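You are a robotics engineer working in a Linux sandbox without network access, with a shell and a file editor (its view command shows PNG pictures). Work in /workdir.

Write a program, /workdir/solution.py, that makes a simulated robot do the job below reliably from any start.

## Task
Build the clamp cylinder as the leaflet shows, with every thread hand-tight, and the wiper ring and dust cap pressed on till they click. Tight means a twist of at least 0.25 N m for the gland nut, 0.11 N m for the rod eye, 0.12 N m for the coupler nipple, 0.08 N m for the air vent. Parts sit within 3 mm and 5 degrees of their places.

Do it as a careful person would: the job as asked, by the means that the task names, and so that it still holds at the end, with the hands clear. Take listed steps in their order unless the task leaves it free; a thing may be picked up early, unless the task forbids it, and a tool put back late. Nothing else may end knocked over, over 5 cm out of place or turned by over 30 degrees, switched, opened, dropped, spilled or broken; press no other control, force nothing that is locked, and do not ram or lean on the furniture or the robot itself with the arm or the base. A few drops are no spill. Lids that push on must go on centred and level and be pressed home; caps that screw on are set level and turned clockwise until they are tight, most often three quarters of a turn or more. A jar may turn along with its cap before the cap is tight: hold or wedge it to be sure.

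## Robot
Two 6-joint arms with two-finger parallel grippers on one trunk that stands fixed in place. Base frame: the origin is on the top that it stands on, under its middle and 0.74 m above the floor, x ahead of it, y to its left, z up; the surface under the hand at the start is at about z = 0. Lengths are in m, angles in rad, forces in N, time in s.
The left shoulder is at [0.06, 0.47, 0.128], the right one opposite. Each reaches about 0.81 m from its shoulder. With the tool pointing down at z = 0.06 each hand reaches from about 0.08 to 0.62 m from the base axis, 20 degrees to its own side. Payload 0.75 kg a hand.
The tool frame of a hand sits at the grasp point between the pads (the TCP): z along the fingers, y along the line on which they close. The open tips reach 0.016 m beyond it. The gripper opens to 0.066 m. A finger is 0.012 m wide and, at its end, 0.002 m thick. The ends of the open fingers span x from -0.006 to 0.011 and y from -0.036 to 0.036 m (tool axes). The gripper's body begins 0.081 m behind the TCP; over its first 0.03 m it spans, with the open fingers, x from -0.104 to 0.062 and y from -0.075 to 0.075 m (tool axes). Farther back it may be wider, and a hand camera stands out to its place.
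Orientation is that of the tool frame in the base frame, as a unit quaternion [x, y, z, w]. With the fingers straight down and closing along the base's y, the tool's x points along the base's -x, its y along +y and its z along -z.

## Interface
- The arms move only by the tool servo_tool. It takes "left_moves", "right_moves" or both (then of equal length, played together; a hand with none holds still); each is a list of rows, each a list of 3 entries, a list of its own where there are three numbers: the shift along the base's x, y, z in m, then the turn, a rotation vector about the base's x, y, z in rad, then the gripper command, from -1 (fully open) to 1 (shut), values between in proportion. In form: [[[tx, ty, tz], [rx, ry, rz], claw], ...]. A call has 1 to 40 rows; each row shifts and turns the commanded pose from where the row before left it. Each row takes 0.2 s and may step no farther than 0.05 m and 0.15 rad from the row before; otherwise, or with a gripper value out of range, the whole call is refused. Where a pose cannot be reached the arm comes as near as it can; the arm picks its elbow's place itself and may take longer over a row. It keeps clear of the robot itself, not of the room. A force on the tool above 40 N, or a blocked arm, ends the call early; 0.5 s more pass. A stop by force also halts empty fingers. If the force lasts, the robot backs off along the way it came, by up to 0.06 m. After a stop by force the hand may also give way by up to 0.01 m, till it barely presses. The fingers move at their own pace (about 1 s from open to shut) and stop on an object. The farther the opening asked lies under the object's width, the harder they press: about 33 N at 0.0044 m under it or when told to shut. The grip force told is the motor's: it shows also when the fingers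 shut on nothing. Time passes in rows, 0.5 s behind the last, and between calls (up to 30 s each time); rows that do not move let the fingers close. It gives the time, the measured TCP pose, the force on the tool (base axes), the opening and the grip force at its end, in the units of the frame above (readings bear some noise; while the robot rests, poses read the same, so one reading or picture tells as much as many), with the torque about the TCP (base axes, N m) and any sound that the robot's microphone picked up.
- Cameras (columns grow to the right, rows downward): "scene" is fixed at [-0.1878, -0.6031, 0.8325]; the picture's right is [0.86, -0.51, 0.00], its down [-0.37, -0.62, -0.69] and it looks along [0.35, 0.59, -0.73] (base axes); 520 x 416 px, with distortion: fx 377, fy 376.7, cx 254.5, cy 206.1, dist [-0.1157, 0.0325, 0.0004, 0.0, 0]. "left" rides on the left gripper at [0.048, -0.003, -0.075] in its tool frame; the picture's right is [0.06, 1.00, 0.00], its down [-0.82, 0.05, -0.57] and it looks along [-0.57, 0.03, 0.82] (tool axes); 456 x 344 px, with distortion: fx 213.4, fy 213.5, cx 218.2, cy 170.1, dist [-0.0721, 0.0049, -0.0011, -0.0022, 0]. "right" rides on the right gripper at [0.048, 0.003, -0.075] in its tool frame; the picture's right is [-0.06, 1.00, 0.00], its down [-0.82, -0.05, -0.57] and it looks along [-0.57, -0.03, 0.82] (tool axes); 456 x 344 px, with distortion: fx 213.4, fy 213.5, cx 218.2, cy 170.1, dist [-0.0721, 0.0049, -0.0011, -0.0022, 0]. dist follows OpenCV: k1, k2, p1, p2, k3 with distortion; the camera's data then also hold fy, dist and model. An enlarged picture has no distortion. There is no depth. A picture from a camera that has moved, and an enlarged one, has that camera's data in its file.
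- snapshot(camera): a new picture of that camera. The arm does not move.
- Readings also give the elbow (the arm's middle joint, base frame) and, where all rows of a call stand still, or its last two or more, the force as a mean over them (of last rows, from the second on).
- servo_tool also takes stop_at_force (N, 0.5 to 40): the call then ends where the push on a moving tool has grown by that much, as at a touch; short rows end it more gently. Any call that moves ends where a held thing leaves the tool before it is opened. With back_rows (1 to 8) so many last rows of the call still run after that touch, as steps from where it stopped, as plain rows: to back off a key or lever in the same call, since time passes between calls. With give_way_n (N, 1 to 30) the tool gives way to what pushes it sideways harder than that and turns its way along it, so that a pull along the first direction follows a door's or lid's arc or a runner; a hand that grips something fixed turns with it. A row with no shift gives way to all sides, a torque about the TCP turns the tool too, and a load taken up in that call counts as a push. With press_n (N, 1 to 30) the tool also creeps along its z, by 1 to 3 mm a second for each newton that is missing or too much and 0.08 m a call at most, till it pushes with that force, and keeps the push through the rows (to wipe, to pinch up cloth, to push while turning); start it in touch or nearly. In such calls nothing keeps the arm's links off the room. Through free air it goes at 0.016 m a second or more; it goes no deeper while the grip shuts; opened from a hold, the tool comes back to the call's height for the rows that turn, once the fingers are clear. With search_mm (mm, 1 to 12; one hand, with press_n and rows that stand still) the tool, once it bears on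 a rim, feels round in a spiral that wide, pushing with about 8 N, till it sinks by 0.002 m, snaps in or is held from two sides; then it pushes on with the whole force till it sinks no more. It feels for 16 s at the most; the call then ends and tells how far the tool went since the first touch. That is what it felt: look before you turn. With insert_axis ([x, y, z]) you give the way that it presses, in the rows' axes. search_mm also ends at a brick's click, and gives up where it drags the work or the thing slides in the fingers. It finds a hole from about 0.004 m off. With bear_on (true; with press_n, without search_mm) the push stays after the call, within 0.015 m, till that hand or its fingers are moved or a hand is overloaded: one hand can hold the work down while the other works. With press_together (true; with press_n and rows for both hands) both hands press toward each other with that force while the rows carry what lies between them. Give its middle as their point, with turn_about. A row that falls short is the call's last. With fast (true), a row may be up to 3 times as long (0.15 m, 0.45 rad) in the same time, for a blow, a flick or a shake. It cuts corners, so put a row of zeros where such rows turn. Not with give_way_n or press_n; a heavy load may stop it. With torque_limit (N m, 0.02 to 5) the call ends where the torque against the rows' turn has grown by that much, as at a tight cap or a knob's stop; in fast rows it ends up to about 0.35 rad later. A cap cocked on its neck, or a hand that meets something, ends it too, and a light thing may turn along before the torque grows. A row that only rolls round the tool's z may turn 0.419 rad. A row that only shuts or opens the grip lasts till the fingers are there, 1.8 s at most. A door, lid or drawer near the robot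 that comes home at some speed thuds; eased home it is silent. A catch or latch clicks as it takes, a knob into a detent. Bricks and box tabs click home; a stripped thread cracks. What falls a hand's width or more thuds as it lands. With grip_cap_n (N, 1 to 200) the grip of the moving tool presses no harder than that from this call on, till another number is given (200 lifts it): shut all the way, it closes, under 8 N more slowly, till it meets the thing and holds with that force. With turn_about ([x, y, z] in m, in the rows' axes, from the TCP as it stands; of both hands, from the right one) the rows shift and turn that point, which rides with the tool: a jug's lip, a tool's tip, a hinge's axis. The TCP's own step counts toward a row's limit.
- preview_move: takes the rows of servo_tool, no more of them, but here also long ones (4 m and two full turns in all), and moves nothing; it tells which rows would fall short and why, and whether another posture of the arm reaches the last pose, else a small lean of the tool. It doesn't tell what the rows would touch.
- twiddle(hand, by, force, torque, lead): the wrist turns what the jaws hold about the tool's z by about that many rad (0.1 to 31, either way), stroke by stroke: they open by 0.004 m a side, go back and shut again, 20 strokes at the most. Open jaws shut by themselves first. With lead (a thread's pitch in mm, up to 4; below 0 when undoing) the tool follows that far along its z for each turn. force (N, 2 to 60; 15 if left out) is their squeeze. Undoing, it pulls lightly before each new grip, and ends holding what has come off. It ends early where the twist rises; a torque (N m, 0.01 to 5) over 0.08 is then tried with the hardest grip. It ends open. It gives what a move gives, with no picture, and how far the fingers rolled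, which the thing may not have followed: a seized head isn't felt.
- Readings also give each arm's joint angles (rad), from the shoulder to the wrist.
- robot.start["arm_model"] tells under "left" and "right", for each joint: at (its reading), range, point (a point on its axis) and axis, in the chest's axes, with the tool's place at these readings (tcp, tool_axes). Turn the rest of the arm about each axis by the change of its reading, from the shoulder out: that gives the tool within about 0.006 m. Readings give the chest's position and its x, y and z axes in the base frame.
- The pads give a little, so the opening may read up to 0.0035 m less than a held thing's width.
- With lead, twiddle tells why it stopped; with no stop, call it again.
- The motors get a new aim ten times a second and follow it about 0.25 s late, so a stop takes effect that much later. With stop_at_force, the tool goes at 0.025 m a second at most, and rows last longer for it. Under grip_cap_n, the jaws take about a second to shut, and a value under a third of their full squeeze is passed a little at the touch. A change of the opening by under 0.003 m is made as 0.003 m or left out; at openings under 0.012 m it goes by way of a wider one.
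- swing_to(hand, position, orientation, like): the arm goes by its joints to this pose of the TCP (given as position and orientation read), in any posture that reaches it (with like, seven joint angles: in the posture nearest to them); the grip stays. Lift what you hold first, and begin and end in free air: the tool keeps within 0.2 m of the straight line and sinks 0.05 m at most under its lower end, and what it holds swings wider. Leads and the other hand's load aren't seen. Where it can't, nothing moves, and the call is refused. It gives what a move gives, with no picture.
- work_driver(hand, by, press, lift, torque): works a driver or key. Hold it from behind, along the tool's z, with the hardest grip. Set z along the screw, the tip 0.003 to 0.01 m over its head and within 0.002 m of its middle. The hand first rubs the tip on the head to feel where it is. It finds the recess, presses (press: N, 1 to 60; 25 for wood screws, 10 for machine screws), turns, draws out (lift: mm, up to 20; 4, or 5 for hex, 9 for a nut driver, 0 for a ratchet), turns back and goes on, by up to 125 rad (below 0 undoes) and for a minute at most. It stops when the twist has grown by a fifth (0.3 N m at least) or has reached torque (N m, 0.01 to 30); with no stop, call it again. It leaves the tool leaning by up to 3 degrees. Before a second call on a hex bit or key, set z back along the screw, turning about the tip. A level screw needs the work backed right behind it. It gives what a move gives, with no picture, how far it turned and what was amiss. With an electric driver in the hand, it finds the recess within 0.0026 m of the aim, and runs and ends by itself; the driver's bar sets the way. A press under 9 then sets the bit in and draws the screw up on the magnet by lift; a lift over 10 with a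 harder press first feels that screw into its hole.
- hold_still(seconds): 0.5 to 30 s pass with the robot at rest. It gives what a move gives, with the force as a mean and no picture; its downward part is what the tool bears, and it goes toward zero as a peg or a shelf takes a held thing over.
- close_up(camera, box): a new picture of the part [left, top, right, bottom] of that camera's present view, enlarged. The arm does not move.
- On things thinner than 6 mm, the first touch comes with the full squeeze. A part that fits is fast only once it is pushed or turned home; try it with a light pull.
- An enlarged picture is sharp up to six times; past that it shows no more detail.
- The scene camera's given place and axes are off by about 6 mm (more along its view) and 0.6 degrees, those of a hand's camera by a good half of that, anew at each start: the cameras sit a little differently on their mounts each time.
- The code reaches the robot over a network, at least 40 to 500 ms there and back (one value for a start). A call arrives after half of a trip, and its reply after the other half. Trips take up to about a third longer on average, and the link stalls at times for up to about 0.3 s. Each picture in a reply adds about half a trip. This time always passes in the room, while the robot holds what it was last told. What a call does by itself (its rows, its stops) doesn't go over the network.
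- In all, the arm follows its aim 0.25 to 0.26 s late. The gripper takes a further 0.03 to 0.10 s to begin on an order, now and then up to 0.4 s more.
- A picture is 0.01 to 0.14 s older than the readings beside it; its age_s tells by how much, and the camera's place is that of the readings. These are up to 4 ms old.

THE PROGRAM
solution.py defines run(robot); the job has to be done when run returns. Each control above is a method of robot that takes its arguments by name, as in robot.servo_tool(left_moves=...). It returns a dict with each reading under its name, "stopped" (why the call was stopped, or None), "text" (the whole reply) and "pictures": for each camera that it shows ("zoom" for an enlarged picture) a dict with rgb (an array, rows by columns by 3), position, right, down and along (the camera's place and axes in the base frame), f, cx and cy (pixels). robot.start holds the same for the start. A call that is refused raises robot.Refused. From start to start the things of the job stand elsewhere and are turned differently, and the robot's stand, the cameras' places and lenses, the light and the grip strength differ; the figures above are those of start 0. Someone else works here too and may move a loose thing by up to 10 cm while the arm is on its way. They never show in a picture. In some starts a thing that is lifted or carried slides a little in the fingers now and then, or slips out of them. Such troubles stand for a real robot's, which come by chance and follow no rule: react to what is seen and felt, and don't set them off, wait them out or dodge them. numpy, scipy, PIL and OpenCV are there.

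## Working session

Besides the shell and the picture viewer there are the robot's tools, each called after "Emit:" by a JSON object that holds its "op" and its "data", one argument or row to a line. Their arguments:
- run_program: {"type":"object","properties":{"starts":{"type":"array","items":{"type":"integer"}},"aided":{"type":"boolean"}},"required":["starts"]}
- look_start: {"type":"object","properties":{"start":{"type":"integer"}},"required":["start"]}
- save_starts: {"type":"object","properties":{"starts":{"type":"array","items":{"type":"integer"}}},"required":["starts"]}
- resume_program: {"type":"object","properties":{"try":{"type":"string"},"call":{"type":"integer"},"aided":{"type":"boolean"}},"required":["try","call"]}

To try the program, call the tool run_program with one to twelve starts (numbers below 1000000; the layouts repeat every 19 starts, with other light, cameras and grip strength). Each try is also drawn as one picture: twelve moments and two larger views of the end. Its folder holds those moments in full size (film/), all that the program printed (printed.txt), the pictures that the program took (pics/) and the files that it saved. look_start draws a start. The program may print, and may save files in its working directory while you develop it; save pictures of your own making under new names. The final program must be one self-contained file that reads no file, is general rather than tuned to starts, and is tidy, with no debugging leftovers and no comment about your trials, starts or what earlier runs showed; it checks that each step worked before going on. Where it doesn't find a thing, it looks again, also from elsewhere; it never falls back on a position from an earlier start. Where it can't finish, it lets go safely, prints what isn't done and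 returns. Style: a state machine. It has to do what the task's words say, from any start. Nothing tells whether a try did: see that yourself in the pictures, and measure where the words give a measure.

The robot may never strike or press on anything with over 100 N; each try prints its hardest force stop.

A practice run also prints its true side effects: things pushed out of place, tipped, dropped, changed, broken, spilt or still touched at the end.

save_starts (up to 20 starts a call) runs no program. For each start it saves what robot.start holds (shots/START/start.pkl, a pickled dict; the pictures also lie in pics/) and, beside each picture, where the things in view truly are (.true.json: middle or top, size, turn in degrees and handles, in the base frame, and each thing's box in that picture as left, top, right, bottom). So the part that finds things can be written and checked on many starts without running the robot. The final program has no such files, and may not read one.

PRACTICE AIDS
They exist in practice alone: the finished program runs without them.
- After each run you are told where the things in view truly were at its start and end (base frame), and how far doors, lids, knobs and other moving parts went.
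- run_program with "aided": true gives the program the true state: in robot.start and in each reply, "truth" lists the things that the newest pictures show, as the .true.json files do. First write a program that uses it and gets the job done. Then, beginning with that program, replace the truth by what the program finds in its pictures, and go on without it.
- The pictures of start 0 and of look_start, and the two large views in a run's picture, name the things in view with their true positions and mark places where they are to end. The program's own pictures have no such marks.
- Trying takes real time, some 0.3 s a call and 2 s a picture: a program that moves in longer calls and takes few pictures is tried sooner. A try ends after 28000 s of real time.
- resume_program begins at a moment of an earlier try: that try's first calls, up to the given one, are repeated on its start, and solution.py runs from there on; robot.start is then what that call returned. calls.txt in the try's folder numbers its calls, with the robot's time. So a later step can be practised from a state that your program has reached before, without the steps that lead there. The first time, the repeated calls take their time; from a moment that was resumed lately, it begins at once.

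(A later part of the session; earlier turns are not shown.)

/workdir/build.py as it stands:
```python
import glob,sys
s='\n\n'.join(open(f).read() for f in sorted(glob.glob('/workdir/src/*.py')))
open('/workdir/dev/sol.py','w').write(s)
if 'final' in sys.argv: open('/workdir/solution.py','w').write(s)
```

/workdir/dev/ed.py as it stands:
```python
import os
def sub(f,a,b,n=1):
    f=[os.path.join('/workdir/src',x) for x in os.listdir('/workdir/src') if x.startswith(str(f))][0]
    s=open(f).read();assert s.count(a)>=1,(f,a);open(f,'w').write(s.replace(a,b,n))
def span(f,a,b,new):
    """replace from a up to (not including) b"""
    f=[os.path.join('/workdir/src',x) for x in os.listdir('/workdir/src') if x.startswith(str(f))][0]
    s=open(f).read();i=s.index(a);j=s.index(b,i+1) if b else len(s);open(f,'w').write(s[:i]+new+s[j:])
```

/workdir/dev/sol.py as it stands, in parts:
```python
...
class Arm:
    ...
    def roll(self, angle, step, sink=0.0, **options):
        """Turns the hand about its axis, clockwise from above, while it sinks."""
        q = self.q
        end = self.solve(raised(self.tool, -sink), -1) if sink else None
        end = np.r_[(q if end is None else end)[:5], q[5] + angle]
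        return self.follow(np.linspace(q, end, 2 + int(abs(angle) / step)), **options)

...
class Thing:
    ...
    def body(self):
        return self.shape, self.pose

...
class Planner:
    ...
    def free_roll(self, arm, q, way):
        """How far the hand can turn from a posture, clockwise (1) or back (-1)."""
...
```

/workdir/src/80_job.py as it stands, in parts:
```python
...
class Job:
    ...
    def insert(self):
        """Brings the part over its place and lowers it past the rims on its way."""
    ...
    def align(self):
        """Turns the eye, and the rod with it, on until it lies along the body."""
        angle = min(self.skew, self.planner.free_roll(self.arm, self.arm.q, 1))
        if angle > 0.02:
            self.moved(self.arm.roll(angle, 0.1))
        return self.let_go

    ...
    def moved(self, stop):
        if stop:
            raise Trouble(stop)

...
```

Emit:
{"op": "run_program", "data": {
  "starts": [110,111,112,113,114,115,116,117,118]
}}

```text
start 110: the program ran to its end; ended at 1886 s after 954 calls; force stops 0; side effects: none; picture: runs/060_start110/film.png
truly, at the start (base frame, m): cylinder body middle [0.255, -0.035, 0.056], turned -158.0 degrees; piston rod middle [0.115, 0.022, 0.08], turned 133.0 degrees; return spring middle [0.091, 0.275, 0.027], turned 54.0 degrees; guide bush middle [0.25, 0.284, 0.011], turned 13.0 degrees; rod seal middle [0.007, 0.193, 0.004], turned -66.0 degrees; coupler nipple middle [0.284, -0.276, 0.011], turned -150.0 degrees; air vent middle [0.113, -0.05, 0.009], turned 156.0 degrees; dust cap middle [0.017, -0.259, 0.011], turned -166.0 degrees; gland nut middle [0.352, -0.264, 0.02], turned -15.0 degrees; wiper ring middle [0.17, -0.289, 0.006], turned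 -153.0 degrees; rod eye middle [0.354, -0.414, 0.011], turned 63.0 degrees; leaflet middle [0.494, 0.232, 0.133], turned -89.0 degrees; fitting holder middle [0.1, -0.225, 0.01], turned -90.0 degrees
truly, at the end (base frame, m): cylinder body middle [0.254, -0.044, 0.056], turned -162.0 degrees; piston rod middle [0.265, -0.04, 0.104], turned 96.0 degrees; guide bush middle [0.265, -0.04, 0.109], turned -40.0 degrees; rod seal middle [0.265, -0.041, 0.124], turned -99.0 degrees; coupler nipple middle [0.195, -0.064, 0.063], turned 45.0 degrees; dust cap middle [0.195, -0.064, 0.076], turned 150.0 degrees; gland nut middle [0.265, -0.041, 0.119], turned 172.0 degrees; wiper ring middle [0.265, -0.041, 0.139], turned -96.0 degrees; rod eye middle [0.265, -0.04, 0.195], turned 21.0 degrees; leaflet middle [0.494, 0.232, 0.133], turned -89.0 degrees; fitting holder middle [0.1, -0.225, 0.01], turned -90.0 degrees
pick: stopped in row 7 (left hand): the held thing left the tool; the commanded pose is now the measured one
The cylinder is built.

start 111: the program ran to its end; ended at 1353 s after 762 calls; force stops 0; side effects: none; picture: runs/060_start111/film.png
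truly, at the start (base frame, m): cylinder body middle [0.204, 0.225, 0.056], turned 91.0 degrees; piston rod middle [0.068, 0.28, 0.08], turned -121.0 degrees; return spring middle [0.263, 0.403, 0.027], turned 37.0 degrees; guide bush middle [0.339, 0.229, 0.011], turned -172.0 degrees; coupler nipple middle [0.166, -0.37, 0.011], turned -94.0 degrees; air vent middle [0.277, -0.068, 0.009], turned -30.0 degrees; dust cap middle [0.382, -0.137, 0.011], turned -15.0 degrees; gland nut middle [0.174, 0.065, 0.02], turned 116.0 degrees; wiper ring middle [0.004, -0.19, 0.006], turned -59.0 degrees; rod eye middle [0.34, 0.038, 0.011], turned -67.0 degrees; leaflet middle [0.501, 0.219, 0.133], turned -94.0 degrees
truly, at the end (base frame, m): cylinder body middle [0.202, 0.227, 0.056], turned 90.0 degrees; piston rod middle [0.202, 0.215, 0.104], turned -106.0 degrees; stop tube middle [0.203, 0.215, 0.059], turned 47.0 degrees; return spring middle [0.202, 0.214, 0.071], turned -23.0 degrees; guide bush middle [0.202, 0.216, 0.109], turned -180.0 degrees; rod seal middle [0.202, 0.216, 0.124], turned -65.0 degrees; coupler nipple middle [0.202, 0.29, 0.063], turned -64.0 degrees; air vent middle [0.202, 0.156, 0.095], turned -75.0 degrees; dust cap middle [0.202, 0.29, 0.077], turned 45.0 degrees; gland nut middle [0.202, 0.216, 0.119], turned -75.0 degrees; wiper ring middle [0.202, 0.216, 0.139], turned -59.0 degrees; rod eye middle [0.202, 0.216, 0.195], turned 92.0 degrees; leaflet middle [0.501, 0.219, 0.133], turned -94.0 degrees
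The cylinder is built.

start 112: the program ran to its end; ended at 1530 s after 916 calls; force stops 0; side effects: none; picture: runs/060_start112/film.png
truly, at the start (base frame, m): cylinder body middle [0.31, -0.066, 0.056], turned 100.0 degrees; piston rod middle [0.124, 0.03, 0.08], turned 48.0 degrees; stop tube middle [0.265, 0.103, 0.015], turned 126.0 degrees; return spring middle [-0.002, 0.279, 0.027], turned 39.0 degrees; guide bush middle [0.237, 0.358, 0.011], turned -159.0 degrees; rod seal middle [0.321, 0.335, 0.004], turned -10.0 degrees; coupler nipple middle [0.193, 0.061, 0.011], turned -53.0 degrees; air vent middle [0.223, -0.058, 0.009], turned 91.0 degrees; dust cap middle [0.16, -0.387, 0.011], turned 19.0 degrees; gland nut middle [0.182, -0.288, 0.02], turned 175.0 degrees; wiper ring middle [0.432, -0.269, 0.006], turned -3.0 degrees; rod eye middle [0.135, -0.099, 0.011], turned 143.0 degrees; leaflet middle [0.487, 0.192, 0.133], turned -91.0 degrees; fitting holder middle [0.1, -0.225, 0.01], turned -90.0 degrees
truly, at the end (base frame, m): cylinder body middle [0.309, -0.064, 0.056], turned 99.0 degrees; piston rod middle [0.311, -0.075, 0.104], turned -90.0 degrees; return spring middle [0.312, -0.076, 0.071], turned -80.0 degrees; coupler nipple middle [0.299, -0.002, 0.063], turned -136.0 degrees; air vent middle [0.32, -0.134, 0.095], turned 88.0 degrees; dust cap middle [0.299, -0.002, 0.076], turned -86.0 degrees; gland nut middle [0.31, -0.075, 0.119], turned -17.0 degrees; wiper ring middle [0.31, -0.075, 0.139], turned 26.0 degrees; rod eye middle [0.311, -0.075, 0.195], turned -79.0 degrees; leaflet middle [0.487, 0.192, 0.133], turned -91.0 degrees; fitting holder middle [0.1, -0.225, 0.01], turned -90.0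 degrees
The cylinder is built.

start 113: the program ran to its end; ended at 1475 s after 871 calls; force stops 0; side effects: none; picture: runs/060_start113/film.png
truly, at the start (base frame, m): cylinder body middle [0.237, -0.069, 0.056], turned -25.0 degrees; piston rod middle [0.085, 0.034, 0.08], turned 169.0 degrees; stop tube middle [0.286, 0.18, 0.015], turned -157.0 degrees; return spring middle [0.303, 0.082, 0.027], turned 64.0 degrees; guide bush middle [0.219, 0.198, 0.011], turned -122.0 degrees; rod seal middle [0.179, 0.105, 0.004], turned -89.0 degrees; coupler nipple middle [0.232, 0.107, 0.011], turned -32.0 degrees; dust cap middle [0.338, -0.187, 0.011], turned 115.0 degrees; gland nut middle [0.145, -0.355, 0.02], turned 26.0 degrees; wiper ring middle [0.09, -0.068, 0.006], turned -103.0 degrees; rod eye middle [0.219, -0.215, 0.011], turned 35.0 degrees; leaflet middle [0.483, 0.087, 0.133], turned -80.0 degrees; fitting holder middle [0.1, -0.225, 0.01], turned -90.0 degrees
truly, at the end (base frame, m): cylinder body middle [0.235, -0.071, 0.056], turned -25.0 degrees; piston rod middle [0.224, -0.066, 0.104], turned 81.0 degrees; stop tube middle [0.224, -0.066, 0.059], turned 57.0 degrees; return spring middle [0.223, -0.066, 0.071], turned -41.0 degrees; guide bush middle [0.224, -0.067, 0.109], turned -164.0 degrees; rod seal middle [0.224, -0.066, 0.124], turned -128.0 degrees; coupler nipple middle [0.292, -0.097, 0.063], turned 103.0 degrees; air vent middle [0.17, -0.042, 0.095], turned 179.0 degrees; dust cap middle [0.292, -0.097, 0.076], turned 142.0 degrees; gland nut middle [0.225, -0.067, 0.119], turned 179.0 degrees; wiper ring middle [0.225, -0.067, 0.139], turned 150.0 degrees; rod eye middle [0.224, -0.066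, 0.195], turned -24.0 degrees; fitting holder middle [0.1, -0.225, 0.01], turned -90.0 degrees
pick: the dust cap is not where it was
insert: stopped in row 5 (right hand): the held thing left the tool; the commanded pose is now the measured one
The cylinder is built.

start 114: the program ran to its end; ended at 1428 s after 832 calls; force stops 0; side effects: none; picture: runs/060_start114/film.png
truly, at the start (base frame, m): cylinder body middle [0.146, 0.085, 0.056], turned 169.0 degrees; piston rod middle [0.275, 0.221, 0.08], turned 23.0 degrees; stop tube middle [0.133, 0.175, 0.015], turned 11.0 degrees; return spring middle [0.21, 0.484, 0.027], turned 54.0 degrees; guide bush middle [0.249, 0.354, 0.011], turned -60.0 degrees; rod seal middle [-0.016, 0.342, 0.004], turned 60.0 degrees; coupler nipple middle [0.318, -0.318, 0.011], turned 7.0 degrees; air vent middle [0.004, -0.335, 0.009], turned -106.0 degrees; dust cap middle [0.288, -0.42, 0.011], turned 97.0 degrees; gland nut middle [0.314, -0.064, 0.02], turned 106.0 degrees; wiper ring middle [0.204, -0.043, 0.006], turned 122.0 degrees; rod eye middle [0.039, -0.128, 0.011], turned -89.0 degrees; leaflet middle [0.489, 0.137, 0.133], turned -97.0 degrees; fitting holder middle [0.1, -0.225, 0.01], turned -90.0 degrees
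truly, at the end (base frame, m): cylinder body middle [0.146, 0.092, 0.056], turned 167.0 degrees; piston rod middle [0.158, 0.089, 0.104], turned -110.0 degrees; return spring middle [0.157, 0.09, 0.071], turned -130.0 degrees; guide bush middle [0.157, 0.089, 0.109], turned -104.0 degrees; coupler nipple middle [0.085, 0.105, 0.063], turned 81.0 degrees; air vent middle [0.216, 0.076, 0.095], turned 88.0 degrees; dust cap middle [0.085, 0.105, 0.077], turned -161.0 degrees; gland nut middle [0.157, 0.089, 0.119], turned -7.0 degrees; wiper ring middle [0.157, 0.089, 0.139], turned 121.0 degrees; rod eye middle [0.158, 0.089, 0.195], turned -11.0 degrees; leaflet middle [0.489, 0.137, 0.133], turned -97.0 degrees; fitting holder middle [0.1, -0.225, 0.01], turned -90.0 degrees
The cylinder is built.

start 115: the program ran to its end; ended at 1567 s after 900 calls; force stops 0; side effects: none; picture: runs/060_start115/film.png
truly, at the start (base frame, m): cylinder body middle [0.425, -0.159, 0.056], turned 62.0 degrees; piston rod middle [0.196, 0.27, 0.08], turned 32.0 degrees; stop tube middle [0.181, -0.031, 0.015], turned -26.0 degrees; return spring middle [0.019, 0.154, 0.027], turned 31.0 degrees; guide bush middle [0.278, 0.397, 0.011], turned 74.0 degrees; rod seal middle [0.078, 0.144, 0.004], turned -89.0 degrees; coupler nipple middle [0.251, 0.066, 0.011], turned 114.0 degrees; air vent middle [0.139, -0.128, 0.009], turned 122.0 degrees; dust cap middle [0.177, -0.309, 0.011], turned -146.0 degrees; gland nut middle [0.239, -0.109, 0.02], turned 86.0 degrees; wiper ring middle [0.206, -0.437, 0.006], turned -74.0 degrees; rod eye middle [0.02, -0.19, 0.011], turned 79.0 degrees; leaflet middle [0.471, 0.235, 0.133], turned -89.0 degrees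; fitting holder middle [0.1, -0.225, 0.01], turned -90.0 degrees
truly, at the end (base frame, m): cylinder body middle [0.423, -0.162, 0.056], turned 62.0 degrees; piston rod middle [0.417, -0.171, 0.104], turned 169.0 degrees; guide bush middle [0.417, -0.172, 0.109], turned 1.0 degrees; rod seal middle [0.417, -0.171, 0.124], turned 96.0 degrees; air vent middle [0.39, -0.225, 0.095], turned 65.0 degrees; dust cap middle [0.451, -0.106, 0.076], turned -147.0 degrees; gland nut middle [0.417, -0.172, 0.119], turned -133.0 degrees; wiper ring middle [0.417, -0.172, 0.139], turned -44.0 degrees; rod eye middle [0.417, -0.171, 0.195], turned -115.0 degrees; leaflet middle [0.471, 0.235, 0.133], turned -89.0 degrees; fitting holder middle [0.1, -0.225, 0.01], turned -90.0 degrees
insert: stopped in row 6 (right hand): the held thing left the tool; the commanded pose is now the measured one
The cylinder is built.

start 116: the program ran to its end; ended at 1585 s after 875 calls; force stops 0; side effects: none; picture: runs/060_start116/film.png
truly, at the start (base frame, m): cylinder body middle [0.125, -0.046, 0.056], turned -103.0 degrees; piston rod middle [0.064, 0.305, 0.08], turned -123.0 degrees; stop tube middle [0.289, 0.328, 0.015], turned -139.0 degrees; return spring middle [0.208, 0.27, 0.027], turned -102.0 degrees; guide bush middle [0.316, 0.149, 0.011], turned 169.0 degrees; rod seal middle [0.219, 0.007, 0.004], turned 9.0 degrees; coupler nipple middle [0.318, -0.021, 0.011], turned -120.0 degrees; air vent middle [0.211, -0.285, 0.009], turned -71.0 degrees; dust cap middle [0.1, -0.336, 0.011], turned -80.0 degrees; gland nut middle [0.386, -0.252, 0.02], turned 179.0 degrees; wiper ring middle [0.255, -0.088, 0.006], turned -62.0 degrees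; rod eye middle [0.021, -0.238, 0.011], turned 21.0 degrees; leaflet middle [0.507, 0.202, 0.133], turned -88.0 degrees; fitting holder middle [0.1, -0.225, 0.01], turned -90.0 degrees
truly, at the end (base frame, m): cylinder body middle [0.125, -0.049, 0.056], turned -104.0 degrees; piston rod middle [0.128, -0.038, 0.104], turned -120.0 degrees; return spring middle [0.128, -0.039, 0.071], turned 96.0 degrees; guide bush middle [0.128, -0.038, 0.109], turned 170.0 degrees; rod seal middle [0.128, -0.038, 0.124], turned -117.0 degrees; coupler nipple middle [0.11, -0.109, 0.063], turned -179.0 degrees; air vent middle [0.142, 0.021, 0.095], turned -179.0 degrees; dust cap middle [0.11, -0.109, 0.076], turned -79.0 degrees; gland nut middle [0.128, -0.038, 0.119], turned 20.0 degrees; wiper ring middle [0.128, -0.038, 0.139], turned -47.0 degrees; rod eye middle [0.128, -0.038, 0.195], turned -103.0 degrees; leaflet middle [0.507, 0.202, 0.133], turned -88.0 degrees; fitting holder middle [0.1, -0.225, 0.01], turned -90.0 degrees
pick: the return spring is not where it was
The cylinder is built.

start 117: the program ran to its end; ended at 1505 s after 912 calls; force stops 0; side effects: none; picture: runs/060_start117/film.png
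truly, at the start (base frame, m): cylinder body middle [0.12, 0.099, 0.056], turned 79.0 degrees; piston rod middle [0.248, 0.113, 0.08], turned -116.0 degrees; stop tube middle [0.254, 0.195, 0.015], turned 157.0 degrees; return spring middle [0.199, 0.318, 0.027], turned 142.0 degrees; guide bush middle [0.286, 0.46, 0.011], turned 23.0 degrees; rod seal middle [0.097, 0.33, 0.004], turned 89.0 degrees; coupler nipple middle [0.11, -0.309, 0.011], turned -35.0 degrees; air vent middle [0.252, 0.038, 0.009], turned 62.0 degrees; dust cap middle [0.226, -0.218, 0.011], turned 9.0 degrees; gland nut middle [0.148, -0.065, 0.02], turned -61.0 degrees; wiper ring middle [0.263, -0.118, 0.006], turned 118.0 degrees; rod eye middle [-0.002, -0.296, 0.011], turned 94.0 degrees; leaflet middle [0.47, 0.273, 0.133], turned -89.0 degrees; fitting holder middle [0.1, -0.225, 0.01], turned -90.0 degrees
truly, at the end (base frame, m): cylinder body middle [0.122, 0.099, 0.056], turned 76.0 degrees; piston rod middle [0.119, 0.088, 0.104], turned 49.0 degrees; guide bush middle [0.119, 0.087, 0.109], turned -53.0 degrees; rod seal middle [0.119, 0.088, 0.124], turned -59.0 degrees; air vent middle [0.105, 0.029, 0.095], turned 88.0 degrees; dust cap middle [0.136, 0.16, 0.076], turned -38.0 degrees; gland nut middle [0.119, 0.088, 0.119], turned 100.0 degrees; wiper ring middle [0.119, 0.088, 0.139], turned 119.0 degrees; rod eye middle [0.119, 0.088, 0.195], turned -103.0 degrees; leaflet middle [0.47, 0.273, 0.133], turned -89.0 degrees; fitting holder middle [0.1, -0.225, 0.01], turned -90.0 degrees
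The cylinder is built.

start 118: the program ran to its end; ended at 1425 s after 850 calls; force stops 0; side effects: none; picture: runs/060_start118/film.png
truly, at the start (base frame, m): cylinder body middle [0.048, 0.177, 0.056], turned -81.0 degrees; piston rod middle [0.307, 0.1, 0.08], turned -133.0 degrees; stop tube middle [0.226, 0.18, 0.015], turned -12.0 degrees; return spring middle [0.244, 0.312, 0.027], turned 4.0 degrees; guide bush middle [0.148, 0.28, 0.011], turned 10.0 degrees; rod seal middle [0.185, -0.028, 0.004], turned 64.0 degrees; coupler nipple middle [0.194, -0.444, 0.011], turned -144.0 degrees; air vent middle [0.233, -0.074, 0.009], turned -91.0 degrees; dust cap middle [0.324, -0.259, 0.011], turned -84.0 degrees; gland nut middle [0.273, -0.002, 0.02], turned -167.0 degrees; wiper ring middle [0.388, -0.315, 0.006], turned -151.0 degrees; rod eye middle [0.13, -0.345, 0.011], turned -103.0 degrees; leaflet middle [0.484, 0.212, 0.133], turned -86.0 degrees; fitting holder middle [0.1, -0.225, 0.01], turned -90.0 degrees
truly, at the end (base frame, m): cylinder body middle [0.05, 0.182, 0.056], turned -81.0 degrees; piston rod middle [0.048, 0.193, 0.104], turned 40.0 degrees; stop tube middle [0.049, 0.193, 0.059], turned 157.0 degrees; return spring middle [0.049, 0.193, 0.071], turned 164.0 degrees; guide bush middle [0.048, 0.193, 0.109], turned -5.0 degrees; coupler nipple middle [0.059, 0.12, 0.063], turned -45.0 degrees; air vent middle [0.039, 0.253, 0.095], turned -46.0 degrees; dust cap middle [0.059, 0.12, 0.076], turned -74.0 degrees; gland nut middle [0.048, 0.193, 0.119], turned -42.0 degrees; wiper ring middle [0.048, 0.193, 0.139], turned -91.0 degrees; rod eye middle [0.048, 0.193, 0.195], turned -81.0 degrees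; leaflet middle [0.484, 0.212, 0.133], turned -86.0 degrees; fitting holder middle [0.1, -0.225, 0.01], turned -90.0 degrees
pick: the coupler nipple is not where it was
The cylinder is built.
```

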